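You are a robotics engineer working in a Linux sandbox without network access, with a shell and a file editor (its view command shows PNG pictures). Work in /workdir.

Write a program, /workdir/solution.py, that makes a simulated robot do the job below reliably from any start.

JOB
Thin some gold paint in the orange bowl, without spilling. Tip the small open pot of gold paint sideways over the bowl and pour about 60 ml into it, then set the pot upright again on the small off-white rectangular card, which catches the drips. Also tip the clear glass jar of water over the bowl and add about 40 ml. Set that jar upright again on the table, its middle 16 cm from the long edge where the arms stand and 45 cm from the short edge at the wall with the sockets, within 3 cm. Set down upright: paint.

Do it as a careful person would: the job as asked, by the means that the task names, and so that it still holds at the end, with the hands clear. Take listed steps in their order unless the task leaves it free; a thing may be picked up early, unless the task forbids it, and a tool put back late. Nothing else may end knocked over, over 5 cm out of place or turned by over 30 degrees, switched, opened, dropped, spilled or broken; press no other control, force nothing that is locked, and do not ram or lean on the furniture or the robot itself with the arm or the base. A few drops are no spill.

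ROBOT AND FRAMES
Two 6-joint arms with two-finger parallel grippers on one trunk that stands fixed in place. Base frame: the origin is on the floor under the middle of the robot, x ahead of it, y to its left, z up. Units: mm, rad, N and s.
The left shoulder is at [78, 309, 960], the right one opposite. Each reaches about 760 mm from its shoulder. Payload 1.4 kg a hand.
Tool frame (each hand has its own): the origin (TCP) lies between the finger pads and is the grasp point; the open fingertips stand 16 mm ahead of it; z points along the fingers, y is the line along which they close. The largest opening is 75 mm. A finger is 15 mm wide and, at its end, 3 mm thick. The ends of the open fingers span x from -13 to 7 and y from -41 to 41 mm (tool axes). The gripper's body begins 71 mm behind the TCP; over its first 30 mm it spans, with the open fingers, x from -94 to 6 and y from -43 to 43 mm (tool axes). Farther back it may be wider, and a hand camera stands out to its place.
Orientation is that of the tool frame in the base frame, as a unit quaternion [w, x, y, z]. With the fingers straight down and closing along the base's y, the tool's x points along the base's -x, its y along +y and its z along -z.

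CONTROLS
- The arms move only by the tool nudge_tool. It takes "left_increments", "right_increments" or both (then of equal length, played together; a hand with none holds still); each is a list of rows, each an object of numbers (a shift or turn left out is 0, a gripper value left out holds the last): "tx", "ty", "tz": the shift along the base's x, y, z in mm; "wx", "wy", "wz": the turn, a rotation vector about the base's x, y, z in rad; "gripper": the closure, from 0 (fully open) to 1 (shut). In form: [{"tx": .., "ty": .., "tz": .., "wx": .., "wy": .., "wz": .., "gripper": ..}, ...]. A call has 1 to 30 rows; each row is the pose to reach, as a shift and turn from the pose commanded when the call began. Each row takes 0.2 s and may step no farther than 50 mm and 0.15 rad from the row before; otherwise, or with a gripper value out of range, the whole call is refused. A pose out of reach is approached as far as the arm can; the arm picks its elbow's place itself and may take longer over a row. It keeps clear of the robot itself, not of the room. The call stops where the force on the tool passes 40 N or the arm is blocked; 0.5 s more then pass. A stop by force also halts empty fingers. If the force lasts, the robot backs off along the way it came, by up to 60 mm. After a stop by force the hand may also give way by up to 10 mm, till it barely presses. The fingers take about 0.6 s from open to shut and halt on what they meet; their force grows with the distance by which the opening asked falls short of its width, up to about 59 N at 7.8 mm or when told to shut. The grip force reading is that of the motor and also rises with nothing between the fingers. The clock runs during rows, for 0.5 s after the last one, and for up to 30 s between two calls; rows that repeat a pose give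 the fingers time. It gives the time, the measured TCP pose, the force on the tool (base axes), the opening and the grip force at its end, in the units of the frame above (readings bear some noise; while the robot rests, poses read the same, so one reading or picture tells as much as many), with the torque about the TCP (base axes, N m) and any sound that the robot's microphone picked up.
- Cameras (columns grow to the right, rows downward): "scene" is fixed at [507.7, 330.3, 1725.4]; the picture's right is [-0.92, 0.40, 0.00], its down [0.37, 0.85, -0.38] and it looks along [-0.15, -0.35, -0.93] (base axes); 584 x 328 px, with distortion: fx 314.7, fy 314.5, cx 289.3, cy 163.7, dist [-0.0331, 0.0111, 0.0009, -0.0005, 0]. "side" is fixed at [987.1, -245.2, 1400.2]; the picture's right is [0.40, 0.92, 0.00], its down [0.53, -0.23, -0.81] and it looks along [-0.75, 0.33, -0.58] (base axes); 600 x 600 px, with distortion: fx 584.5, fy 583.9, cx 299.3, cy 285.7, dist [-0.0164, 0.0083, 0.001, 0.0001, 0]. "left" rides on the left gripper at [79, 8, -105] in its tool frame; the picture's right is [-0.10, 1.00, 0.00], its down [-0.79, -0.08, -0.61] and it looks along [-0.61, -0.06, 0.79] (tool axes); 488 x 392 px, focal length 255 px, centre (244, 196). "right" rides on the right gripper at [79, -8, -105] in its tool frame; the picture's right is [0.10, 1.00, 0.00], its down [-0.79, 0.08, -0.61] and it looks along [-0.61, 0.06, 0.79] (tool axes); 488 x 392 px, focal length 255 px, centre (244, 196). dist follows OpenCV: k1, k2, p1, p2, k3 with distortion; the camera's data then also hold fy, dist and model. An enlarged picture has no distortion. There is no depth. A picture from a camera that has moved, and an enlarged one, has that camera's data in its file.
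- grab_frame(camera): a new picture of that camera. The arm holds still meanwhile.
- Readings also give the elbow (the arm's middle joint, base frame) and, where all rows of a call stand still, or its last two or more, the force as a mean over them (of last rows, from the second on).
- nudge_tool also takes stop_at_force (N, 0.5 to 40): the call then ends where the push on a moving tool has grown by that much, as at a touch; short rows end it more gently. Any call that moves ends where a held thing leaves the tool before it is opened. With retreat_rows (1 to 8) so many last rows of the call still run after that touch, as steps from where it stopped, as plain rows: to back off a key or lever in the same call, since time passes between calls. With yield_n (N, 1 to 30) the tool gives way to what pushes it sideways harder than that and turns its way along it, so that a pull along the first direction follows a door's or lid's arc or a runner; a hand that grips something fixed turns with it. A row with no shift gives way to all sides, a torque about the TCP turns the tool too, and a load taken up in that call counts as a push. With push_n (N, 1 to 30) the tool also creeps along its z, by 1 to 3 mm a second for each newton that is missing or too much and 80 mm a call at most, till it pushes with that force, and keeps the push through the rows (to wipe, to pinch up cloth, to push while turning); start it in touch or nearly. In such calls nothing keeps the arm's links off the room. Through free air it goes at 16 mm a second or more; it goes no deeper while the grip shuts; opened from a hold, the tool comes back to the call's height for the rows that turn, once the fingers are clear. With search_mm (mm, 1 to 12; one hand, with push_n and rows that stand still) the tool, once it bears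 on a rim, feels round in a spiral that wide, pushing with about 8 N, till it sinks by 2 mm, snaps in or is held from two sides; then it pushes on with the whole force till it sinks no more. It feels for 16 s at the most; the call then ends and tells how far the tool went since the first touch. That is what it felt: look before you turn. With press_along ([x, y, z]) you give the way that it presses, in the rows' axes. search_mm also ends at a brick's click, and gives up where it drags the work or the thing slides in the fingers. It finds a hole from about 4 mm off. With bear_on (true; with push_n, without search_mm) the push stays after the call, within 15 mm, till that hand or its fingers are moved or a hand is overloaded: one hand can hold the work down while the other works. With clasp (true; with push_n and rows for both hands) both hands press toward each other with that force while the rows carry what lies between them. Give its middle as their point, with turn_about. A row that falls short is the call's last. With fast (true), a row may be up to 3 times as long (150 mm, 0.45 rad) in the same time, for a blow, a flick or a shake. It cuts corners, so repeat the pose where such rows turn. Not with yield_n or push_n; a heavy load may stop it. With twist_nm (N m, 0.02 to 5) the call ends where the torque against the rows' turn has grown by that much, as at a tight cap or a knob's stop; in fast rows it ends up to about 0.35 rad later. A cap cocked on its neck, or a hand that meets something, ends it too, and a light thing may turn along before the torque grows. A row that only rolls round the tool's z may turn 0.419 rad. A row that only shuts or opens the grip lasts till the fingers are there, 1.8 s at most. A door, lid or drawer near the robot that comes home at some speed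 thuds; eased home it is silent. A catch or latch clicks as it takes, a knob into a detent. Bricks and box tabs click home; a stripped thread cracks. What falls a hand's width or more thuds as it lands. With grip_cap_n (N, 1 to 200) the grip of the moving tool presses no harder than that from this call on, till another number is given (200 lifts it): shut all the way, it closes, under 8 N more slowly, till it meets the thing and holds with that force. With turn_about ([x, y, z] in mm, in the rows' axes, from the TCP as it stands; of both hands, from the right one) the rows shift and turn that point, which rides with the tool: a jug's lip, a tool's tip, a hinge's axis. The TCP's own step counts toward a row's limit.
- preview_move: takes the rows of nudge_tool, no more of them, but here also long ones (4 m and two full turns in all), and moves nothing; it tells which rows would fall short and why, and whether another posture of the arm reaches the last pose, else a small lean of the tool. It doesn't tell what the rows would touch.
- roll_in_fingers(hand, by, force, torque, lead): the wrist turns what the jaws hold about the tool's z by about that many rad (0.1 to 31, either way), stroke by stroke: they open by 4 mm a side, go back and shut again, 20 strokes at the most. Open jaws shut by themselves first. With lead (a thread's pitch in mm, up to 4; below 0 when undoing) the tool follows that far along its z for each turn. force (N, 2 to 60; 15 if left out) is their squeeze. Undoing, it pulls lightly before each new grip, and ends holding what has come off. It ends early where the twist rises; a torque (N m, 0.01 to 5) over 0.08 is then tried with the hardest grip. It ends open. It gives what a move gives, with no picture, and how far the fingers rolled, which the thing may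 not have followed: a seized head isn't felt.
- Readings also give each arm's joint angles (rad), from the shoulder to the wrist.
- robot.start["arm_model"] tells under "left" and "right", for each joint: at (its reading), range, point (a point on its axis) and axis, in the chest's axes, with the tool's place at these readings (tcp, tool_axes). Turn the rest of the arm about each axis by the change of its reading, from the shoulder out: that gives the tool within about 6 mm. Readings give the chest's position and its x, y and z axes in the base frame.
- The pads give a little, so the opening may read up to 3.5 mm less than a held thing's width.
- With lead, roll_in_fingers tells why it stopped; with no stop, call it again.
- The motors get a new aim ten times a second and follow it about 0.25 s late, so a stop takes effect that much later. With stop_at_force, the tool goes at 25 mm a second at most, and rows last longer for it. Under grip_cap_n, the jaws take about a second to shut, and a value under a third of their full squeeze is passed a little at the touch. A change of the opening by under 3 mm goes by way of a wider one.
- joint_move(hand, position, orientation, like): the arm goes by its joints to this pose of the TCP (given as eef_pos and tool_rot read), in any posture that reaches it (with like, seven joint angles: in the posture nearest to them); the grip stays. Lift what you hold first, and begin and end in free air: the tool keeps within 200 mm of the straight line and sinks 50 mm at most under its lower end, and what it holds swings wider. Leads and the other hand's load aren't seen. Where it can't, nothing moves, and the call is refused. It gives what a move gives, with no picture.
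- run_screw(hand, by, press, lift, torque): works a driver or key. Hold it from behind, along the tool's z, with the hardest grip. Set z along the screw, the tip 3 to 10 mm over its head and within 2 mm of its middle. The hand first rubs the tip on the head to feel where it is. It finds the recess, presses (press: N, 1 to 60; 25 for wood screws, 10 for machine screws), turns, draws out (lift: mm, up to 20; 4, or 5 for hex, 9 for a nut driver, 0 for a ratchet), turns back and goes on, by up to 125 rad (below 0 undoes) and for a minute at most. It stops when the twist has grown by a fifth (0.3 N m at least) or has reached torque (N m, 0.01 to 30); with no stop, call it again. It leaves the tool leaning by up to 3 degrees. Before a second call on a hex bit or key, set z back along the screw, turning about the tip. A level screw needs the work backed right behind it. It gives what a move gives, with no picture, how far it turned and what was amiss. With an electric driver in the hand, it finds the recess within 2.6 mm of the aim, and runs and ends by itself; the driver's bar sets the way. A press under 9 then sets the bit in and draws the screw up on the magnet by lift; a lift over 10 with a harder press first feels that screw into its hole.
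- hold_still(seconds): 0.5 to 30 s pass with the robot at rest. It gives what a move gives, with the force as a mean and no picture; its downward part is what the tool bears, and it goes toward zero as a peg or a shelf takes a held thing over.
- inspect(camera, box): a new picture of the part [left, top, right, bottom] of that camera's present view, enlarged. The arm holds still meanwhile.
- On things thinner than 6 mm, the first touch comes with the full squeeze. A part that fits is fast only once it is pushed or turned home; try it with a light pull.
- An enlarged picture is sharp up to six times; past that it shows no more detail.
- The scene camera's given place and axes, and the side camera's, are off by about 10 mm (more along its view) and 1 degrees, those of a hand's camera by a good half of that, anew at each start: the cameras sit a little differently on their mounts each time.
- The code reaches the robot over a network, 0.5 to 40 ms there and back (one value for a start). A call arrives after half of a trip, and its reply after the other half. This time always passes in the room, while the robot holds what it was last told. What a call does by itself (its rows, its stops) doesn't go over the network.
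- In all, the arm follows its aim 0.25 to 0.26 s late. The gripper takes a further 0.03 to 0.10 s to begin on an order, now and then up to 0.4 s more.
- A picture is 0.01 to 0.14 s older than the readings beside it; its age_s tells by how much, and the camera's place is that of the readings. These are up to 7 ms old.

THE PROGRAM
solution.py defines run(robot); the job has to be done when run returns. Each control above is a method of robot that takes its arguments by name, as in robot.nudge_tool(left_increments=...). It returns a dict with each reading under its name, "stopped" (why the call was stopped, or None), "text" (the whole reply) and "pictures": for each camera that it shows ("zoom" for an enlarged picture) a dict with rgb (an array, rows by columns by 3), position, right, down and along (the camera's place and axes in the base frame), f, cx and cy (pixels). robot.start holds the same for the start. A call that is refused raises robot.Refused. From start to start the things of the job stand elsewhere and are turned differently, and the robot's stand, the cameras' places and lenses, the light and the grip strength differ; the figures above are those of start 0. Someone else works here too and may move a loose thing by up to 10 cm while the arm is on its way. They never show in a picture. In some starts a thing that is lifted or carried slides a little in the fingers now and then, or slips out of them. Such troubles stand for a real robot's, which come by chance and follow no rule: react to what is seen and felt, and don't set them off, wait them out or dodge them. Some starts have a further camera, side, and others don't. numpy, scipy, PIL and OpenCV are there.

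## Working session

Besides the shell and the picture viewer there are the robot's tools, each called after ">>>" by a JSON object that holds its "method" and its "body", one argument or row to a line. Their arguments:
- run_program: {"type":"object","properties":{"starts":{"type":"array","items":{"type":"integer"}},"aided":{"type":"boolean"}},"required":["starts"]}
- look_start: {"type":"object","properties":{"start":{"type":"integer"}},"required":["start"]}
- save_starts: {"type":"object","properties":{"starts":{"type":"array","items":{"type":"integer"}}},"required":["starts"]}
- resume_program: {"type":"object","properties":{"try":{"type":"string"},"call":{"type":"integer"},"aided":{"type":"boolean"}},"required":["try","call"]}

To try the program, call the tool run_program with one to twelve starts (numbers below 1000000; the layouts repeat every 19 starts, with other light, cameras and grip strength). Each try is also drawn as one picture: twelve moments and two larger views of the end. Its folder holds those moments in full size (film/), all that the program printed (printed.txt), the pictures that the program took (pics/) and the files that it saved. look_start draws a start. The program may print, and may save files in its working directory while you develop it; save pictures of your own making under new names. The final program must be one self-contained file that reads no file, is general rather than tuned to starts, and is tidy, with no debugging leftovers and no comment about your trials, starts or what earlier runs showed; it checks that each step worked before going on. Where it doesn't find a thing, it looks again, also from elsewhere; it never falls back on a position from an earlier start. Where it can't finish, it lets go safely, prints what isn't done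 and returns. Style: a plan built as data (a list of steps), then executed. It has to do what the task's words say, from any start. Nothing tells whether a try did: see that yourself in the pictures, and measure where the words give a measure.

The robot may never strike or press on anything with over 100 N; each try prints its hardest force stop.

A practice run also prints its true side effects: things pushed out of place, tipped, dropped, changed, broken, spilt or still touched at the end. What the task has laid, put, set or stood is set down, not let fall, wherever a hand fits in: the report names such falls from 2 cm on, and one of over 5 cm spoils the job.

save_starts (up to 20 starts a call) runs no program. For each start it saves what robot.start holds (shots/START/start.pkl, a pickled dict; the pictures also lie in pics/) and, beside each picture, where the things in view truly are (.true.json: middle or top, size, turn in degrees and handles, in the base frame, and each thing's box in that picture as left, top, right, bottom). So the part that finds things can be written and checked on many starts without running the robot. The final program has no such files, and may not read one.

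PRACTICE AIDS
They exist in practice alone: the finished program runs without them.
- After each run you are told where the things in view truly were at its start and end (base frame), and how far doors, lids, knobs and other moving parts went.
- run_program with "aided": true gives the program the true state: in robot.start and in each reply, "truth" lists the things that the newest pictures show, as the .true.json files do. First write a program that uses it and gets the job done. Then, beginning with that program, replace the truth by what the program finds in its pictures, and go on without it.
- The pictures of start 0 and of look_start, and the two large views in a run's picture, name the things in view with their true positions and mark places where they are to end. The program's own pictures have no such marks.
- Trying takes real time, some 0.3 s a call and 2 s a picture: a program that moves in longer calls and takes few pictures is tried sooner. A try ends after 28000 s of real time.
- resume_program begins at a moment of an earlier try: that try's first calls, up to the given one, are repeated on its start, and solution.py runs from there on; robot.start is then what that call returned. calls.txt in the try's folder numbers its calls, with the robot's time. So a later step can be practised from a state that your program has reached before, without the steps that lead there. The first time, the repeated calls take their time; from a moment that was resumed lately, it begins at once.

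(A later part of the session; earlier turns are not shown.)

```bash
cd /workdir/dev; cat p1_geometry.py; sed -n 1,177p p2_find.py
```

```text
"""Thin the gold paint: pour 60 ml of paint and 40 ml of water into the orange bowl.

The job is the list of steps in PLAN, at the end of this file. The scene camera gives a top view of
the veined table. Each picture from a hand is matched to that view, which calibrates the arms; all
places are given in the frame of that view (mm, rad). A vessel's tilt sets how much it pours, and
the liquid's level is then read to check the amount.
"""
import copy
from typing import Callable, NamedTuple

import cv2
import numpy as np
from scipy.optimize import least_squares
from scipy.spatial.transform import Rotation

TABLE_Z = 750.0
UP = np.array([0.0, 0.0, 1.0])
DEG = np.pi / 180


class Trouble(Exception):
    """A step did not work."""


# ---------------------------------------------------------------- geometry

def rotation(vector):
    return cv2.Rodrigues(np.asarray(vector, float))[0]


def rotation_vector(matrix):
    return Rotation.from_matrix(matrix).as_rotvec()


def heading(angle):
    return np.array([np.cos(angle), np.sin(angle), 0.0])


def bearing(vector):
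    return np.arctan2(vector[1], vector[0])


def at_height(place, height):
    return np.array([place[0], place[1], TABLE_Z + height])


def apart(a, b):
    return np.linalg.norm((a - b)[:2])


def meet_table(eye, rays):
    return eye + rays * (TABLE_Z - eye[2]) / np.minimum(rays[:, 2:], -1e-3)


def vertex(three):
    """Where the parabola through three values peaks, from the middle one."""
    bend = three[0] - 2 * three[1] + three[2]
    return 0.5 * (three[0] - three[2]) / bend if bend < -1e-9 else 0.0


def unit_circle(count):
    angles = np.linspace(0, 2 * np.pi, count, endpoint=False)
    return np.c_[np.cos(angles), np.sin(angles), np.zeros(count)]


class Pose(NamedTuple):
    """A position and a rotation matrix."""
    p: np.ndarray
    R: np.ndarray

    def __matmul__(self, other):
        return Pose(self.p + self.R @ other.p, self.R @ other.R)

    def inverse(self):
        return Pose(-self.R.T @ self.p, self.R.T)

    def apply(self, points):
        return np.asarray(points) @ self.R.T + self.p

    @property
    def tilt(self):
        return np.arccos(min(1.0, self.R[2, 2]))

    def shifted(self, shift):
        return Pose(self.p + shift, self.R)

    def offset_to(self, other):
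        """Shift and turn, in the outer axes, that take this pose to the other."""
        return np.r_[other.p - self.p, rotation_vector(other.R @ self.R.T)]

    def moved(self, offset):
        return Pose(self.p + offset[:3], rotation(offset[3:]) @ self.R)


def hand_axes(azimuth, pitch):
    """Tool axes with the fingers closing level, leaning by pitch from straight down toward azimuth."""
    return rotation(azimuth * UP) @ rotation([0, -pitch, 0]) @ np.diag([-1.0, 1.0, -1.0])


def eased(count):
    """Fractions of a move, row by row, with a soft start and end."""
    return 0.5 - 0.5 * np.cos(np.pi * np.arange(1, count + 1) / count)


# ---------------------------------------------------------------- pictures

class View:
    """A picture with its camera, and a mask of the pixels that are free of the robot's own hand."""

    def __init__(self, picture):
        self.rgb = np.ascontiguousarray(picture["rgb"], np.uint8)
        u, _, vt = np.linalg.svd(np.array([picture["right"], picture["down"], picture["along"]], float).T)
        self.pose = Pose(np.array(picture["position"], float), u @ vt)
        self.f = picture["f"]
        self.K = np.array([[self.f, 0, picture["cx"] - 0.5],
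                           [0, picture.get("fy", self.f), picture["cy"] - 0.5], [0, 0, 1.0]])
        self.dist = np.array(picture.get("dist", np.zeros(5)), float)
        self.size = np.array(self.rgb.shape[1::-1])
        self.free = np.ones(self.rgb.shape[:2], bool)

    def placed(self, pose):
        view = copy.copy(self)
        view.pose = pose
        return view

    def project(self, points):
        """Pixels of the points; those behind the camera land far outside the picture."""
        local = (np.asarray(points, float) - self.pose.p) @ self.pose.R
        depth = np.maximum(local[..., 2], 1e-3)
        x, y = (local[..., 0] / depth).clip(-9, 9), (local[..., 1] / depth).clip(-9, 9)
        if self.dist.any():
            k1, k2, p1, p2, k3 = self.dist
            r2 = np.minimum(x * x + y * y, 3)
            gain = 1 + r2 * (k1 + r2 * (k2 + r2 * k3))
            x, y = (x * gain + 2 * p1 * x * y + p2 * (r2 + 2 * x * x),
                    y * gain + p1 * (r2 + 2 * y * y) + 2 * p2 * x * y)
        return np.stack([self.K[0, 0] * x + self.K[0, 2], self.K[1, 1] * y + self.K[1, 2]], -1)

    def on_table(self, pixels):
        flat = cv2.undistortPoints(np.asarray(pixels, float).reshape(-1, 1, 2), self.K, self.dist).reshape(-1, 2)
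        return meet_table(self.pose.p, np.c_[flat, np.ones(len(flat))] @ self.pose.R.T)

    def sees(self, pixels):
        inside = ((pixels > 2) & (pixels < self.size - 3)).all(-1)
        index = np.where(inside[..., None], pixels, 0).round().astype(int)
        return inside & self.free[index[..., 1], index[..., 0]]


def sample(image, pixels):
    """Bilinear values of the image at an array of pixels of any shape."""
    flat = np.asarray(pixels, np.float32).reshape(-1, 2)
    padded = np.zeros((-(-len(flat) // 1024) * 1024, 2), np.float32)
    padded[:len(flat)] = flat
    values = cv2.remap(image, padded.reshape(-1, 1024, 2), None, cv2.INTER_LINEAR, borderMode=cv2.BORDER_REPLICATE)
    return values.reshape(len(padded), -1)[:len(flat)].reshape(pixels.shape[:-1] + image.shape[2:])


def blur(image, sigma):
    return cv2.GaussianBlur(np.asarray(image, np.float32), (0, 0), sigma)


def plane_grid(corner, shape, height=0.0, step=1.0):
    x, y = np.meshgrid(corner[0] + step * np.arange(shape[0]), corner[1] + step * np.arange(shape[1]), indexing="ij")
    return np.stack([x, y, np.full_like(x, TABLE_Z + height)], -1)


def veins(rgb, valid):
    """The fine pattern of a surface, without its shading."""
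    weight = valid.astype(np.float32)
    grey = np.log(rgb.astype(np.float32).mean(-1) + 12) * weight

    def mean(image, sigma):
        return blur(image, sigma) / np.maximum(blur(weight, sigma), 1e-3)

    detail = (mean(grey, 1.2) - mean(grey, 7)) * weight
    return np.clip(detail / (np.sqrt(mean(detail ** 2, 14)) + 0.02), -2.5, 2.5)


def top_view(whole, parts):
    """One sharp picture of the table, as if taken straight down, from enlarged parts of a whole one."""
    grid = plane_grid(TableMap.CORNER, TableMap.SHAPE)
    coarse = sample(whole.rgb, whole.project(grid)).astype(np.float32)
    total, weights = 0.01 * coarse, np.full(TableMap.SHAPE, 0.01, np.float32)
    for part in parts:
        pixels = part.project(grid)
        weight = np.minimum(pixels, part.size - 1 - pixels).min(-1).clip(0, 25).astype(np.float32)
        if weight.any():
            fine = sample(part.rgb, pixels).astype(np.float32)
            exposure = blur(coarse * weight[..., None], 40) / (blur(fine * weight[..., None], 40) + 1e-3)
            total += weight[..., None] * fine * exposure
            weights += weight
    eye = whole.pose.p
    cy, cx = eye[:2] - TableMap.CORNER + 0.5
    top = View(dict(rgb=(total / weights[..., None]).clip(0, 255), position=eye, right=[0, 1, 0], down=[1, 0, 0],
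                    along=[0, 0, -1], f=eye[2] - TABLE_Z, cx=cx, cy=cy))
    top.free = weights > 1
    return top


class TableMap:
    """A top view of the table at 1 mm a pixel, against which pictures are placed."""

    CORNER, SHAPE = np.array([200.0, -900.0]), (680, 1560)
    PATCH = 16

    def __init__(self, top):
        self.eye = top.pose.p
        pixels = top.project(plane_grid(self.CORNER, self.SHAPE))
        self.known = top.sees(pixels)
        self.pattern = veins(sample(top.rgb, pixels), self.known)

    def _usable(self, view, grid):
        pixels = view.project(grid)
        grain = ((grid - view.pose.p) ** 2).sum(-1) / max(view.pose.p[2] - TABLE_Z, 1) / view.f
        return pixels, view.sees(pixels) & (grain < 3.5)

    def _matches(self, view, reach):
        """Pairs of a place on the table and the pixel that shows it."""
        half, places, spots = self.PATCH, [], []
        known = self.known[::8, ::8]
        rows, columns = np.nonzero(self._usable(view, plane_grid(self.CORNER, known.shape, step=8))[1] & known)
        if len(rows) < 40:
            return np.zeros((0, 3)), np.zeros((0, 2))
        first = 8 * np.array([rows.min(), columns.min()])
        shape = 8 * np.array([rows.max(), columns.max()]) - first + 1
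        pixels, valid = self._usable(view, plane_grid(self.CORNER + first, shape))
        rgb = sample(view.rgb, pixels)
        valid &= rgb.min(-1) > 0.45 * np.percentile(rgb.min(-1)[valid], 75)
        pattern = veins(rgb, valid)
        stride = int(np.clip(np.sqrt(valid.sum() / 300), 8, 24))
        for i in range(half, shape[0] - half, stride):
            for j in range(half, shape[1] - half, stride):
                patch = np.s_[i - half:i + half + 1, j - half:j + half + 1]
                if valid[patch].mean() < 0.85 or pattern[patch].std() < 0.3:
                    continue
                low = np.maximum(first + (i, j) - half - reach, 0)
                high = first + (i, j) + half + reach + 1
                fit = cv2.matchTemplate(self.pattern[low[0]:high[0], low[1]:high[1]], pattern[patch],
                                        cv2.TM_CCOEFF_NORMED)
                _, best, _, (b, a) = cv2.minMaxLoc(fit)
                if best > 0.55 and 0 < a < fit.shape[0] - 1 and 0 < b < fit.shape[1] - 1:
                    peak = (a + vertex(fit[a - 1:a + 2, b]), b + vertex(fit[a, b - 1:b + 2]))
                    places.append(at_height(self.CORNER + low + peak + half, 0))
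                    spots.append(pixels[i, j])
        return np.reshape(places, (-1, 3)), np.reshape(spots, (-1, 2))

    def locate(self, view, rough):
        """The pose from which the picture was taken and its covariance, or None."""
        offset = np.zeros(6)
        for reach, tolerance in ((70, 3.5), (14, 1.8), (5, 1.0))[0 if rough else 1:]:
            current = view.placed(view.pose.moved(offset))
            places, spots = self._matches(current, reach)
            if len(places) < 12:
                return None
            _, agree = cv2.findHomography(current.on_table(spots)[:, :2], places[:, :2], cv2.RANSAC, tolerance,
                                          maxIters=5000)
            if agree is None or agree.sum() < 12:
                return None
            places, spots = places[agree.ravel() > 0], spots[agree.ravel() > 0]

            def misfit(x):
                seen = view.placed(view.pose.moved(x)).on_table(spots)
                return np.r_[(seen - places)[:, :2].ravel(), x[:3] / 30, x[3:] / 0.15]

            fit = least_squares(misfit, offset, loss="soft_l1", x_scale=[1] * 3 + [0.005] * 3)
            offset = fit.x
        if np.std(fit.fun[:-6]) > 0.7:
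            return None
        return view.pose.moved(offset), np.linalg.inv(fit.jac.T @ fit.jac)

    def lean(self, views):
        """The turn of the top view's camera that makes the map agree in shape with these pictures."""
        sets = []
        for view in views:
            found = self.locate(view, rough=True)
            if found is not None:
                view = view.placed(found[0])
                sets.append((view, *self._matches(view, 4)))

        def misfit(x):
            errors = [x[:2] / 0.02]
            for (view, places, spots), offset in zip(sets, x[2:].reshape(-1, 6)):
                rays = (places - self.eye) @ rotation([*x[:2], 0]).T
                seen = view.placed(view.pose.moved(offset)).on_table(spots)
                errors.append((seen - meet_table(self.eye, rays)).ravel())
            return np.concatenate(errors)

        best = least_squares(misfit, np.zeros(2 + 6 * len(sets)), loss="cauchy", f_scale=0.7, x_scale="jac")
        return np.array([0, 0, 0, *best.x[:2], 0])


# ---------------------------------------------------------------- finding things

class Ring(NamedTuple):
    """A level circle on a thing: an edge, or a stripe of half width band. Only its near arc may show."""
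    height: float
    radius: float
    band: float = 0.0
    arc: float = np.pi

    def lines(self, eye):
        angles = bearing(eye) + np.linspace(-self.arc, self.arc, int(13 * self.arc))
        return [np.c_[self.radius * np.cos(angles), self.radius * np.sin(angles), np.full(len(angles), self.height)]]


class Wall(NamedTuple):
    """An upright round wall, which shows as two straight lines."""
    low: float
    high: float
    radius: float
    band: float = 0.0

    def lines(self, eye):
        half = np.arccos(self.radius / max(np.hypot(*eye[:2]), self.radius))
        heights = np.linspace(self.low, self.high, 11)[:, None] * UP
        return [self.radius * heading(bearing(eye) + side * half) + heights for side in (-1, 1)]


class Sheet(NamedTuple):
    """A level rectangle."""
    height: float
    length: float
    width: float
    band: float = 0.0

    def lines(self, eye):
        reach = [self.length / 2, self.width / 2, self.height]
        corners = np.array([[1, 1, 1], [-1, 1, 1], [-1, -1, 1], [1, -1, 1]]) * reach
        return [np.linspace(a, b, 17)[2:-2] for a, b in zip(corners, np.roll(corners, 1, 0))]


class Hoop(NamedTuple):
    """The thin, round ring near a vessel's top, and the contrast that its edges have in an enlarged picture."""
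    height: float
    radius: float
    tube: float
    contrast: float
    golden: bool = False


class Thing(NamedTuple):
    """The size and looks of a thing: its outline, the score that proves it, and the colour inside one of its fills."""
    name: str
    radius: float
    height: float
    parts: tuple
    proof: float
    colour: tuple
    colour_spread: tuple
    fills: tuple
    yaws: tuple = (0.0,)
    hoop: Hoop = None

    def hull(self, margin=0.0):
        rim = (self.radius + margin) * unit_circle(12)
        return np.vstack([rim + height * UP for height in (-margin, self.height / 2, self.height + margin)])


BOWL = Thing("bowl", 59.5, 51, (Ring(51, 58.3),), 0.7, (0.50, 0.60), (0.12, 0.25), (Ring(51, 58.3),))
POT = Thing("paint pot", 30, 86, (Ring(70, 23.3, 1.5), Ring(2.5, 26.3, arc=1.3), Wall(8, 45, 28.2)), 0.46,
            (0.25, 1.05), (0.09, 0.25), (Ring(50, 26.5), Ring(26, 26.5)), hoop=Hoop(70, 23.5, 1.15, 0.135, golden=True))
JAR = Thing("water jar", 36, 90, (Ring(89, 31.7, 2.2), Ring(0.5, 33, arc=1.3), Ring(2, 31.5, 2.2, arc=1.3),
                                  Wall(30, 70, 35), Wall(6, 28, 32.6)), 0.32,
            (-0.06, 0.0), (0.03, 0.035), (Ring(41.6, 32.5), Ring(29, 32.5)), hoop=Hoop(89, 31.5, 1.7, 0.012))
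CARD = Thing("card", 70, 3, (Sheet(3, 120, 72),), 0.6, (0.05, 0.07), (0.018, 0.03), (Sheet(3, 120, 72),),
             tuple(np.arange(12) * 15 * DEG))
THINGS = (BOWL, POT, JAR, CARD)
BOWL_DEPTHS, BOWL_RADII, BOWL_VOLUMES = (5, 18, 51), (38.5, 44.1, 56), (0, 60, 320)
JAR_BORE = 32.5


class Sighting(NamedTuple):
    """A thing's pose, and how well a picture bears it out."""
    pose: Pose
    score: float


def likeness(view, thing):
    """How near each pixel is to the thing's colour, 0 to 1, with the table taken as grey."""
    shade = blur(np.log(view.rgb + 12.0), 1.0)
    chroma = shade[..., :2] - shade[..., 1:]
    light = np.where(view.free, view.rgb.min(-1), 0)
    chroma -= np.median(chroma[light >= np.percentile(light[view.free], 65)], 0)
    return np.exp(-0.5 * (((chroma - thing.colour) / thing.colour_spread) ** 2).sum(-1)).astype(np.float32)


def outline(parts, pose, eye):
    """The short pieces of line that the parts show to the eye: their middles, spans and bands."""
    pieces = []
    for part in parts:
        for line in part.lines(pose.inverse().apply(eye)):
            line = pose.apply(line)
            pieces.append(np.c_[(line[1:] + line[:-1]) / 2, line[1:] - line[:-1], np.full(len(line) - 1, part.band)])
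    pieces = np.vstack(pieces)
    return pieces[:, :3], pieces[:, 3:6], pieces[:, 6]


def outline_scores(view, parts, pose, offsets, softness):
    """How well the picture shows the parts, up to 1, for each offset from the pose. Both its directions must agree."""
    middles, spans, bands = outline(parts, pose, view.pose.p)
    scale = view.f / np.linalg.norm(middles - view.pose.p, axis=-1)
    shade = blur(np.log(view.rgb + 12.0), max(0.6, 0.7 * softness * scale.mean()))
    along = view.project(middles + spans / 2) - view.project(middles - spans / 2)
    lengths = np.linalg.norm(along, axis=-1) + 1e-6
    shares = along ** 2 / lengths[:, None]
    along *= (np.maximum(1.0, scale * np.maximum(1.6 * bands, softness)) / lengths)[:, None]
    across = along[:, ::-1] * [1, -1]
    turns = Rotation.from_rotvec(offsets[:, 3:]).as_matrix()
    pivot = middles.mean(0)
    pixels = view.project((middles - pivot) @ turns.transpose(0, 2, 1) + pivot + offsets[:, None, :3])
    middle, left, right, ahead, behind = (sample(shade, pixels + step) for step in (0, across, -across, along, -along))
    edge, slope, stripe, bump = ((change ** 2).sum(-1) for change in (
        left - right, ahead - behind, 2 * middle - left - right, 2 * middle - ahead - behind))
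    wanted, other = np.where(bands > 0, stripe, edge), np.where(bands > 0, bump + 0.3 * edge, slope)
    shown = view.sees(pixels)
    scores = (shown * (wanted - other) / (wanted + other + 0.03 ** 2)) @ shares
    return np.sort(scores / np.maximum(shown @ shares, 0.45 * shares.sum(0)), 1) @ [0.75, 0.25]


def fit(view, parts, pose, freedoms, reach):
    """The pose that best explains the picture, within reach along the freedoms; in doubt, the nearer one."""
    best = np.zeros(len(freedoms))
    for step, count in ((1.5, int(reach / 1.5)), (0.6, 3), (0.2, 3)):
        grid = best + step * np.mgrid[(slice(-count, count + 1),) * len(freedoms)].reshape(len(freedoms), -1).T
        scores = outline_scores(view, parts, pose, grid @ freedoms, max(0.7 * step, 0.5))
        index = np.argmax(scores - 0.003 * np.linalg.norm(grid, axis=1))
        best = grid[index]
    pivot = Pose(outline(parts, pose, view.pose.p)[0].mean(0), pose.R)
    return Sighting(pivot.moved(best @ freedoms) @ pivot.inverse() @ pose, scores[index])


def on_table(thing):
    """The freedoms of a thing that stands on the table."""
    return np.diag([1, 1, 0, 0, 0, 0.02])[[0, 1, 5] if len(thing.yaws) > 1 else [0, 1]]


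def colour_scores(view, like, fill, centres, yaw):
    """How much more of the colour there is inside the fill than around it, at each centre."""
    rim = np.vstack(fill.lines(np.ones(3)))[::2] @ rotation(yaw * UP).T
    shares = []
    for size in (0.8, 1.35):
        pixels = view.project(centres[:, None] + rim * [size, size, 1])
        shown = view.sees(pixels)
        shares.append((sample(like, pixels) * shown).sum(1) / np.maximum(shown.sum(1), 0.5 * len(rim)))
    return shares[0] - shares[1]


def search(view, thing, centres):
    """The likeliest pose of the thing, standing near one of the centres, or None."""
    like = likeness(view, thing)
    centres = centres[sample(blur(like, 8), view.project(centres + thing.fills[0].height * UP)) > 0.03]
    if not len(centres):
        return None
    scores = np.max([[colour_scores(view, like, fill, centres, yaw) for yaw in thing.yaws] for fill in thing.fills], 0)
    best, found = 0.14, None
    for _ in range(4):
        turn, index = np.unravel_index(scores.argmax(), scores.shape)
        if scores[turn, index] < 0.1:
            break
        sighting = fit(view, thing.parts, Pose(centres[index], rotation(thing.yaws[turn] * UP)), on_table(thing), 12)
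        if sighting.score > thing.proof and sighting.score * scores[turn, index] > best:
            best, found = sighting.score * scores[turn, index], sighting.pose
        scores[:, np.linalg.norm(centres - centres[index], axis=1) < 30] = 0
    return found
```

```bash
cd /workdir/dev; cat p3_arm.py p4_room.py
```

```text
# ---------------------------------------------------------------- the arms

class Chain:
    """The kinematics of one arm's six moving joints, in the base frame."""

    JOINTS = [0, 1, 3, 4, 5, 6]
    STIFFNESS = np.array([80e3, 80e3, 80e3, 20e3, 20e3, 20e3])

    def __init__(self, start, side):
        model = start["arm_model"][side]
        chest = Pose(np.array(start["chest position"]), np.array(start["chest axes"]).T)
        self.home = np.array(model["at"])[self.JOINTS]
        self.low, self.high = np.array(model["range"])[self.JOINTS].T
        self.points = chest.apply(np.array(model["point"])[self.JOINTS])
        axes = np.array(model["axis"])[self.JOINTS] @ chest.R.T
        self.axes = axes / np.linalg.norm(axes, axis=1)[:, None]
        tool_axes = Rotation.from_matrix(np.array(model["tool_axes"]).T).as_matrix()
        self.tool = chest @ Pose(np.array(model["tcp"]), tool_axes)

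    def _walk(self, joints):
        link, points, axes = Pose(np.zeros(3), np.eye(3)), [], []
        for point, axis, angle in zip(self.points, self.axes, joints - self.home):
            points.append(link.apply(point))
            axes.append(link.R @ axis)
            turn = rotation(axis * angle)
            link = link @ Pose(point - turn @ point, turn)
        return link @ self.tool, np.array(points), np.array(axes)

    def forward(self, joints):
        return self._walk(joints)[0]

    def inverse(self, pose, joints):
        """The joint angles for the pose that are nearest to the given ones, or None."""
        weights = np.array([1, 1, 1, 200, 200, 200.0])
        for _ in range(30):
            now, points, axes = self._walk(joints)
            error = now.offset_to(pose) * weights
            if np.linalg.norm(error) < 0.1:
                return joints
            jacobian = np.c_[np.cross(axes, now.p - points), axes].T * weights[:, None]
            step = np.linalg.solve(jacobian.T @ jacobian + 25 * np.eye(6), jacobian.T @ error)
            joints = np.clip(joints + step * min(1, 0.5 / np.abs(step).max()), self.low, self.high)
        return None

    def sag(self, joints, weight):
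        """How far the soft joints give under a weight in the hand."""
        pose, points, axes = self._walk(joints)
        return -weight * np.cross(axes, pose.p - points)[:, 2] / self.STIFFNESS

    def margin(self, joints):
        """How far the joints are from their ends, at the least."""
        return np.minimum(joints - self.low, self.high - joints).min()


class Calibration:
    """A Kalman filter for the map's place and scale, the joints' offsets and the cameras' mounts."""

    PIVOT = np.array([450.0, 0.0, TABLE_Z])
    JOINTS = {"left": slice(7, 13), "right": slice(19, 25)}
    MOUNT = {"left": slice(13, 19), "right": slice(25, 31)}

    def __init__(self):
        arm = [0.025, 0.012, 0.015, 0.045, 0.04, 0.04] + [5.0, 4.0, 8.0] + [0.007] * 3
        self.spread = np.array([20, 20, 1.5, 0.004, 0.006, 0.02, 0.012] + 2 * arm)
        self.state = np.zeros(len(self.spread))
        self.covariance = np.diag(self.spread ** 2)

    @property
    def scale(self):
        return 1 + self.state[6]

    def to_map(self, pose, state):
        turn = rotation(state[3:6])
        return Pose(self.PIVOT + state[:3] + (1 + state[6]) * turn @ (pose.p - self.PIVOT), turn @ pose.R)

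    def to_base(self, pose):
        turn = rotation(self.state[3:6]).T
        return Pose(self.PIVOT + turn @ (pose.p - self.PIVOT - self.state[:3]) / self.scale, turn @ pose.R)

    def loosen(self, side, angle):
        """Allow for an arm's offsets to have changed, as they do with posture and load."""
        index = np.arange(len(self.state))[self.JOINTS[side]]
        self.covariance[index, index] += angle ** 2

    def absorb(self, misfit, noise):
        """Take in a measurement, given by its misfit for a state; refuse one that is far off."""
        base = misfit(self.state)
        slope = np.array([(misfit(self.state + step) - base) / step.sum() for step in np.diag(self.spread / 100)]).T
        spread = slope @ self.covariance @ slope.T + noise
        if base @ np.linalg.solve(spread, base) > 80:
            return False
        gain = self.covariance @ slope.T @ np.linalg.inv(spread)
        self.state = self.state - gain @ base
        self.covariance = self.covariance - gain @ spread @ gain.T
        return True


class Load(NamedTuple):
    """A thing in the hand, with its pose in the tool's frame."""
    thing: Thing
    pose: Pose


class Arm:
    """One arm with its camera, moved by poses in the map's frame."""

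    FINGERTIPS = np.array([[5.5, -39.1, 16.0], [5.5, 39.1, 16.0]])
    FINGER = np.array([[7, -1, 19], [7, 6, 19], [-12, -1, 17], [7, 35, -58], [7, 35, -80], [-55, -2, -60.0]])
    RAIL = np.array([[7, -75, -59], [7, 75, -59], [20, -75, -100], [20, 75, -100.0]])
    ROW_TIME, ROW_SHIFT, ROW_TURN, ROW_BEND = 0.2, 47.0, 0.135, 0.12

    def __init__(self, robot, side, calibration):
        self.robot, self.side, self.calibration = robot, side, calibration
        self.chain = Chain(robot.start, side)
        self.foot = at_height(self.chain.points[0], 0)
        self.reply = robot.start
        self.aim = self._read_pose()
        self.target = self.joints
        self.trim = np.zeros(6)
        self.weight = 0.0
        self.load = None
        self.first_view = View(robot.start["pictures"][side])
        self.lens = self.aim.inverse() @ self.first_view.pose
        self.backdrop = self.first_view.rgb.max(-1)
        self.placed_views = 0
        self.knows_fingertips = False

    def read(self, name):
        return self.reply[f"{self.side}_{name}"]

    def _read_pose(self):
        w, x, y, z = self.read("tool_rot")
        return Pose(np.array(self.read("eef_pos")), Rotation.from_quat([x, y, z, w]).as_matrix())

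    @property
    def joints(self):
        return np.array(self.read("joint angles"))[Chain.JOINTS]

    @property
    def joint_offsets(self):
        return self.calibration.state[Calibration.JOINTS[self.side]]

    def _true(self, pose, state):
        """Where on the map a pose that is read at the hand truly lies, by this state of the calibration."""
        bent = self.chain.forward(self.joints + state[Calibration.JOINTS[self.side]])
        return self.calibration.to_map(bent @ self.chain.forward(self.joints).inverse() @ pose, state)

    def _mount_error(self, state):
        error = state[Calibration.MOUNT[self.side]]
        return Pose(error[:3], rotation(error[3:]))

    @property
    def pose(self):
        return self._true(self._read_pose(), self.calibration.state)

    @property
    def mount(self):
        return self.lens @ self._mount_error(self.calibration.state)

    @property
    def held(self):
        return self.pose @ self.load.pose

    def holding(self, pose):
        """The tool's pose that puts the held thing at this pose."""
        return pose @ self.load.pose.inverse()

    def grips(self, thing):
        return abs(self.read("finger_gap") - 2 * thing.radius + 2) < 6 and self.read("grasp_force") > 15

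    def solve(self, poses):
        """The joint readings that go with a run of poses, or None if one is out of reach."""
        joints, path = self.joints + self.joint_offsets, []
        for pose in poses:
            joints = self.chain.inverse(self.calibration.to_base(pose), joints)
            if joints is None:
                return None
            path.append(joints - self.joint_offsets)
        return path

    def _aim(self, joints, weight):
        return self.chain.forward(joints + self.trim - self.chain.sag(joints, weight))

    def _nudge(self, aims, **extra):
        names = ("tx", "ty", "tz", "wx", "wy", "wz")
        rows = [dict(zip(names, map(float, self.aim.offset_to(aim))), **extra) for aim in aims]
        self.reply = self.robot.nudge_tool(**{f"{self.side}_increments": rows})
        self.aim = aims[-1]
        if "commanded pose is now the measured one" in self.reply["text"]:
            self.aim = self._read_pose()
        if self.reply["stopped"] or "out of reach" in self.reply["text"]:
            self.target = self.joints
            raise Trouble(f"the {self.side} arm stopped short: {self.reply['stopped'] or 'out of reach'}")

    def follow_joints(self, path, weight=None):
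        """Run through joint readings, one a row, while the weight allowed for passes to a new one."""
        weights = np.linspace(self.weight, self.weight if weight is None else weight, len(path) + 1)[1:]
        bends = np.abs(np.diff([self.target, *path], axis=0))[:, :3].max(1)
        aims = [self.aim]
        for joints, borne, bend in zip(path, weights, bends):
            last, step = aims[-1], aims[-1].offset_to(self._aim(joints, borne))
            shift, turn = np.linalg.norm(step.reshape(2, 3), axis=1)
            count = 1 + int(max(shift / self.ROW_SHIFT, turn / self.ROW_TURN, bend / self.ROW_BEND))
            aims += [last.moved(step * (row + 1) / count) for row in range(count)]
        self.target, self.weight = path[-1], weights[-1]
        for first in range(1, len(aims), 30):
            self._nudge(aims[first:first + 30])

    def follow(self, poses, weight=None):
        path = self.solve(poses)
        if path is None:
            raise Trouble(f"the {self.side} arm cannot reach a pose")
        self.follow_joints(path + path[-1:], weight)

    def between(self, start, goal, speed=130.0, spin=0.4):
        """Rows from one pose to another, swinging about the arm's foot."""
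        swing = bearing(goal.p - self.foot) - bearing(start.p - self.foot)

        def swung(pose, angle):
            turn = rotation(angle * UP)
            return Pose(self.foot + turn @ (pose.p - self.foot), turn @ pose.R)

        def at(part):
            return swung(start.moved(offset * part), swing * part)

        offset = start.offset_to(swung(goal, -swing))
        paces = 20 * np.array([at(part).offset_to(at(part + 0.05)) for part in (0, 0.5, 0.95)])
        seconds = (np.linalg.norm(paces.reshape(-1, 2, 3), axis=2) / (speed, spin)).max()
        return [at(part) for part in eased(max(2, int(np.ceil(seconds / self.ROW_TIME))))]

    def go(self, goal, speed=130.0):
        self.follow(self.between(self.pose, goal, speed))

    def make_up_lag(self, share):
        """Lead the coming moves by a share of what the joints lag behind now."""
        self.trim = np.clip(self.trim + share * (self.target - self.joints), -2.5 * DEG, 2.5 * DEG)

    def bear(self, weight):
        """Stay in place, allowing for this weight in the hand from now on."""
        self.follow_joints([self.target] * 4, weight)

    def grip(self, closure):
        self._nudge([self.aim] * 3, gripper=closure)

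    def wait(self, seconds):
        self.reply = self.robot.hold_still(seconds=seconds)

    def _hidden(self, hulls):
        """The pixels that these hulls, given in the tool's frame, cover in the hand's picture."""
        view = self.first_view.placed(self.mount)
        hidden = np.zeros(view.free.shape, np.uint8)
        for hull in hulls:
            cv2.fillConvexPoly(hidden, cv2.convexHull(view.project(hull).round().astype(np.int32)), 1)
        return hidden > 0

    def past_load(self, view):
        """The view without what the held thing hides."""
        if self.load is None:
            return view
        view = view.placed(view.pose)
        view.free = view.free & ~self._hidden([self.load.pose.apply(self.load.thing.hull(2))])
        return view

    def look(self, table):
        """A picture from the hand, placed on the map; it also refines the calibration."""
        raw = View(self.robot.grab_frame(camera=self.side)["pictures"][self.side])
        if not self.knows_fingertips and self.read("finger_gap") > 74:
            self.backdrop = np.maximum(self.backdrop, raw.rgb.max(-1))
            self.knows_fingertips = self.placed_views > 0 and self._find_fingertips()
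        finger = self.FINGER + [0, self.read("finger_gap") / 2, 0]
        raw.free = ~self._hidden([finger, finger * [1, -1, 1], self.RAIL])

        def expected(state):
            return self._true(raw.pose @ self._mount_error(state), state)

        self.calibration.loosen(self.side, 0.1 * DEG)
        for rough in (False, True)[self.placed_views < 2:]:
            found = table.locate(self.past_load(raw).placed(expected(self.calibration.state)), rough)
            if found is not None:
                pose, covariance = found
                noise = 2 * covariance + np.diag([0.6] * 3 + [0.15 * DEG] * 3) ** 2
                if self.calibration.absorb(lambda state: expected(state).offset_to(pose), noise):
                    self.placed_views += 1
                    break
        return raw.placed(expected(self.calibration.state))

    def look_at_load(self):
        """Take in how the held vessel sits between the fingers now."""
        vessel, pose = self.load
        middle = self.first_view.placed(self.mount).project(pose.apply((vessel.hoop.height - 14) * UP))
        box = np.r_[middle - (87, 70), middle + (87, 70)].astype(int).tolist()
        close = View(self.robot.inspect(camera=self.side, box=box)["pictures"]["zoom"]).placed(self.mount)
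        self.load = Load(vessel, slide(close, vessel.hoop, pose, pose.inverse().p))

    def _find_fingertips(self):
        """Fix the camera's mount from where the open fingertips show."""

        def expected(state):
            return self.first_view.placed(self.lens @ self._mount_error(state)).project(self.FINGERTIPS)

        tips = [fingertip(self.backdrop, guess) for guess in expected(self.calibration.state)]
        if any(tip is None for tip in tips):
            return False
        return self.calibration.absorb(lambda state: (expected(state) - tips).ravel(), np.diag([0.7, 1.2] * 2) ** 2)


def fingertip(brightness, guess):
    """The topmost pixel of the dark finger near the guess, or None."""
    u, v = guess.round().astype(int)
    window = brightness[v - 26:v + 38, u - 30:u + 30].astype(np.float32)
    dark, light = np.percentile(window[-8:], 15), np.median(window[:15])
    _, labels = cv2.connectedComponents((window < (dark + light) / 2).astype(np.uint8), connectivity=4)
    if light < 2 * dark or not labels[-1].any():
        return None
    rows, columns = np.nonzero(labels == np.bincount(labels[-1][labels[-1] > 0]).argmax())
    top = rows < rows.min() + 5
    if rows.min() == 0 or top.sum() > 40:
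        return None
    return np.array([columns[top].mean() + u - 30, rows.min() + v - 26.5])


# ---------------------------------------------------------------- choosing poses

GRASP = Pose(44 * UP, hand_axes(0, 48 * DEG))
CARRY_HEIGHT = 80.0
LOOK_TILT, BRINK_TILT = 45 * DEG, 52 * DEG


def standing(place, azimuth, height=0.0):
    """The pose of an upright vessel, turned to the azimuth from which the hand takes it."""
    return Pose(at_height(place, height), rotation(azimuth * UP))


def backed(pose, distance):
    """The tool's pose drawn back along its fingers."""
    return pose.shifted(-distance * pose.R[:, 2])


class Room:
    """What is known of the table and the things on it, and how much room they leave a hand."""

    # Balls that cover the hand, each a centre in the tool's frame and a radius; the last one is the camera.
    HAND = np.array([[0, 39, 14, 8], [-8, 42, -15, 14], [-15, 47, -40, 20], [-15, 55, -65, 22], [-60, 50, -66, 18]])
    HAND = np.vstack([HAND, HAND * [1, -1, 1, 1],
                      [[-44, 0, -85, 45], [-44, 0, -130, 42], [-44, 0, -185, 48], [84, 0, -112, 27]]])
    CAMERA = HAND[-1, :3]
    # The beam that carries the arms: x and z of its upper front edge, and the room that the camera needs there.
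    BEAM_EDGE, BEAM_ROOM, SHOULDER_ROOM = np.array([135.0, 860.0]), 52.0, 95.0

    def __init__(self):
        self.places = {}
        self.front = None
        self.wall = None

    def spots(self, near=None, reach=0.0):
        """Places where a thing may stand, all or those within reach of a place."""
        spots = plane_grid(TableMap.CORNER, np.array(TableMap.SHAPE) // 4, step=4).reshape(-1, 3)
        depth = (spots - self.front.point) @ self.front.inward
        spots = spots[(depth > 5) & (depth < 400)]
        return spots if near is None else spots[np.linalg.norm(spots - at_height(near, 0), axis=1) < reach]

    @staticmethod
    def balls(arm, pose):
        """Centres and radii of balls that cover the hand and what it holds."""
        held = np.zeros((0, 3)) if arm.load is None else arm.load.pose.apply(arm.load.thing.hull())
        return pose.apply(np.vstack([Room.HAND[:, :3], held])), np.r_[Room.HAND[:, 3], np.zeros(len(held))]

    def clearance(self, arm, pose, joints, spared):
        """The least room that the arm has at this pose: to things, the wall, the robot's body and its joints' ends."""
        camera = arm.chain.forward(joints).apply(self.CAMERA)
        gaps = [2 + 200 * max(arm.chain.margin(joints), 0),
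                np.linalg.norm(np.maximum(camera[[0, 2]] - self.BEAM_EDGE, 0)) - self.BEAM_ROOM,
                np.linalg.norm((camera - arm.foot)[:2]) - self.SHOULDER_ROOM]
        centres, radii = self.balls(arm, pose)
        if self.wall is not None:
            gaps.append(((centres - self.wall.point) @ self.wall.inward - radii).min())
        for thing, place in self.places.items():
            if thing not in spared:
                aside = np.linalg.norm((centres - place.p)[:, :2], axis=1) - thing.radius
                above = centres[:, 2] - TABLE_Z - thing.height
                gaps.append((np.hypot(aside.clip(0), above.clip(0)) - radii).min())
        return min(gaps)

    def choose(self, arm, options, spared=()):
        """Of the options, each a choice, its poses and its price, the choice that is roomiest for its price."""
        best, least = None, np.inf
        for choice, poses, price in sorted(options, key=lambda option: option[2]):
            path = arm.solve(poses) if price < least else None
            if path is not None:
                room = min(self.clearance(arm, pose, joints, (CARD, *spared)) for pose, joints in zip(poses, path))
                if room > 1 and np.exp(-room / 15) + price < least:
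                    best, least = choice, np.exp(-room / 15) + price
        if best is None:
            raise Trouble(f"the {arm.side} arm has no room")
        return best

    def route(self, arm, goal):
        """Rows to the goal: straight there, or up, across and down."""
        start = arm.pose
        options = []
        for price, extra in ((0, None), (0.03, 0), (0.06, 35), (0.09, 75)):
            corners = [start, goal]
            if extra is not None:
                top = max(start.p[2], goal.p[2]) + extra
                corners[1:1] = [end.shifted((top - end.p[2]) * UP) for end in corners if top > end.p[2] + 1]
            rows = [row for a, b in zip(corners, corners[1:]) for row in arm.between(a, b)]
            options.append((rows, [row for row in rows if np.linalg.norm(row.p - start.p) > 15] or rows[-1:], price))
        return self.choose(arm, options)

    def overlook(self, arm, place):
        """A pose from which the empty hand's camera looks down on the place, clear of the fingers."""
        options = []
        for pitch in (0, 9, 18, 28, 38):
            for turn in (0, -25, 25):
                axes = hand_axes(bearing(place - arm.foot) + turn * DEG, pitch * DEG)
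                pose = Pose(at_height(place, 40) - axes @ (arm.lens.p + 285 * np.array([-0.34, 0, 0.94])), axes)
                options.append((pose, [pose], abs(pitch - 16) / 150 + abs(turn) / 250))
        return self.choose(arm, options)

    def grasp_azimuth(self, arm, vessel, place, grasp):
        """The side from which the hand best takes the vessel at a place, or leaves it there."""
        options = []
        for turn in range(-80, 81, 8):
            azimuth = bearing(place - arm.foot) + turn * DEG
            pose = standing(place, azimuth) @ grasp
            poses = [backed(pose, 75).shifted(50 * UP), backed(pose, 75), backed(pose, 35), pose,
                     pose.shifted(CARRY_HEIGHT * UP)]
            options.append((azimuth, poses, 0.25 * (turn * DEG) ** 2))
        beneath = [thing for thing, pose in self.places.items() if apart(pose.p, place) < thing.radius / 2]
        return self.choose(arm, options, (vessel, *beneath))

    def beside_bowl(self, arm):
        """A pose with the held vessel upright, from which the hand's camera sees the whole bowl."""
        bowl, options = self.places[BOWL].p, []
        for turn in range(-48, 49, 16):
            for side in (-1, 1):
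                azimuth = bearing(bowl - arm.foot) + turn * DEG
                pose = arm.holding(standing(bowl + rotation(azimuth * UP) @ [-40, 95 * side, 0], azimuth, CARRY_HEIGHT))
                way = arm.pose.offset_to(pose)
                price = np.linalg.norm(way[:3]) / 1500 + np.linalg.norm(way[3:]) / 6 + apart(pose.p, arm.foot) / 600
                options.append((pose, [pose], price))
        return self.choose(arm, options)

    def tipped(self, arm, pouring, stance, tilt):
        """The tool's pose with the held vessel's lip over the bowl, tipped by tilt."""
        azimuth, aside = stance
        toward = heading(azimuth + aside)
        axes = rotation(tilt * np.cross(UP, toward)) @ rotation(azimuth * UP)
        lip = axes @ (pouring.lip * heading(aside) + arm.load.thing.height * UP)
        pose = arm.holding(Pose(self.places[BOWL].p + pouring.lead * toward - lip, axes))
        centres, radii = self.balls(arm, pose)
        room = np.interp(tilt, np.array([0, 45, 62]) * DEG, [30, 22, 15])
        return pose.shifted((TABLE_Z + BOWL.height + room - (centres[:, 2] - radii).min()) * UP)

    def cut_off(self, arm, pouring, stance, start):
        """Rows that tip the held vessel briskly back from a tilt, and lift it without stretching the arm."""
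        lift = 25 * UP - 9 * heading(bearing(self.places[BOWL].p - arm.foot))
        rows = np.linspace((start, 0), (LOOK_TILT, 1), 1 + round((start - LOOK_TILT) / (5.5 * DEG)))[1:]
        return [self.tipped(arm, pouring, stance, tilt).shifted(part * lift) for tilt, part in rows]

    def stance(self, arm, pouring):
        """The hand's azimuth for a pour, and how far aside from that the vessel tips.

        The farther aside, the easier the reach, but the nearer the stream comes to the lower finger.
        """
        options = []
        for turn in range(-60, 61, 12):
            for aside in (-45, 45, -54, 54, -63, 63, -72, 72):
                stance = bearing(self.places[BOWL].p - arm.foot) + turn * DEG, aside * DEG
                poses = [self.tipped(arm, pouring, stance, part * pouring.tilt) for part in (0, 0.4, 0.75, 1.08)]
                poses += self.cut_off(arm, pouring, stance, 1.04 * pouring.tilt)
                options.append((stance, poses, 0.2 * (turn * DEG) ** 2 + (abs(aside) - 45) ** 2 / 700))
        return self.choose(arm, options, (BOWL,))
```

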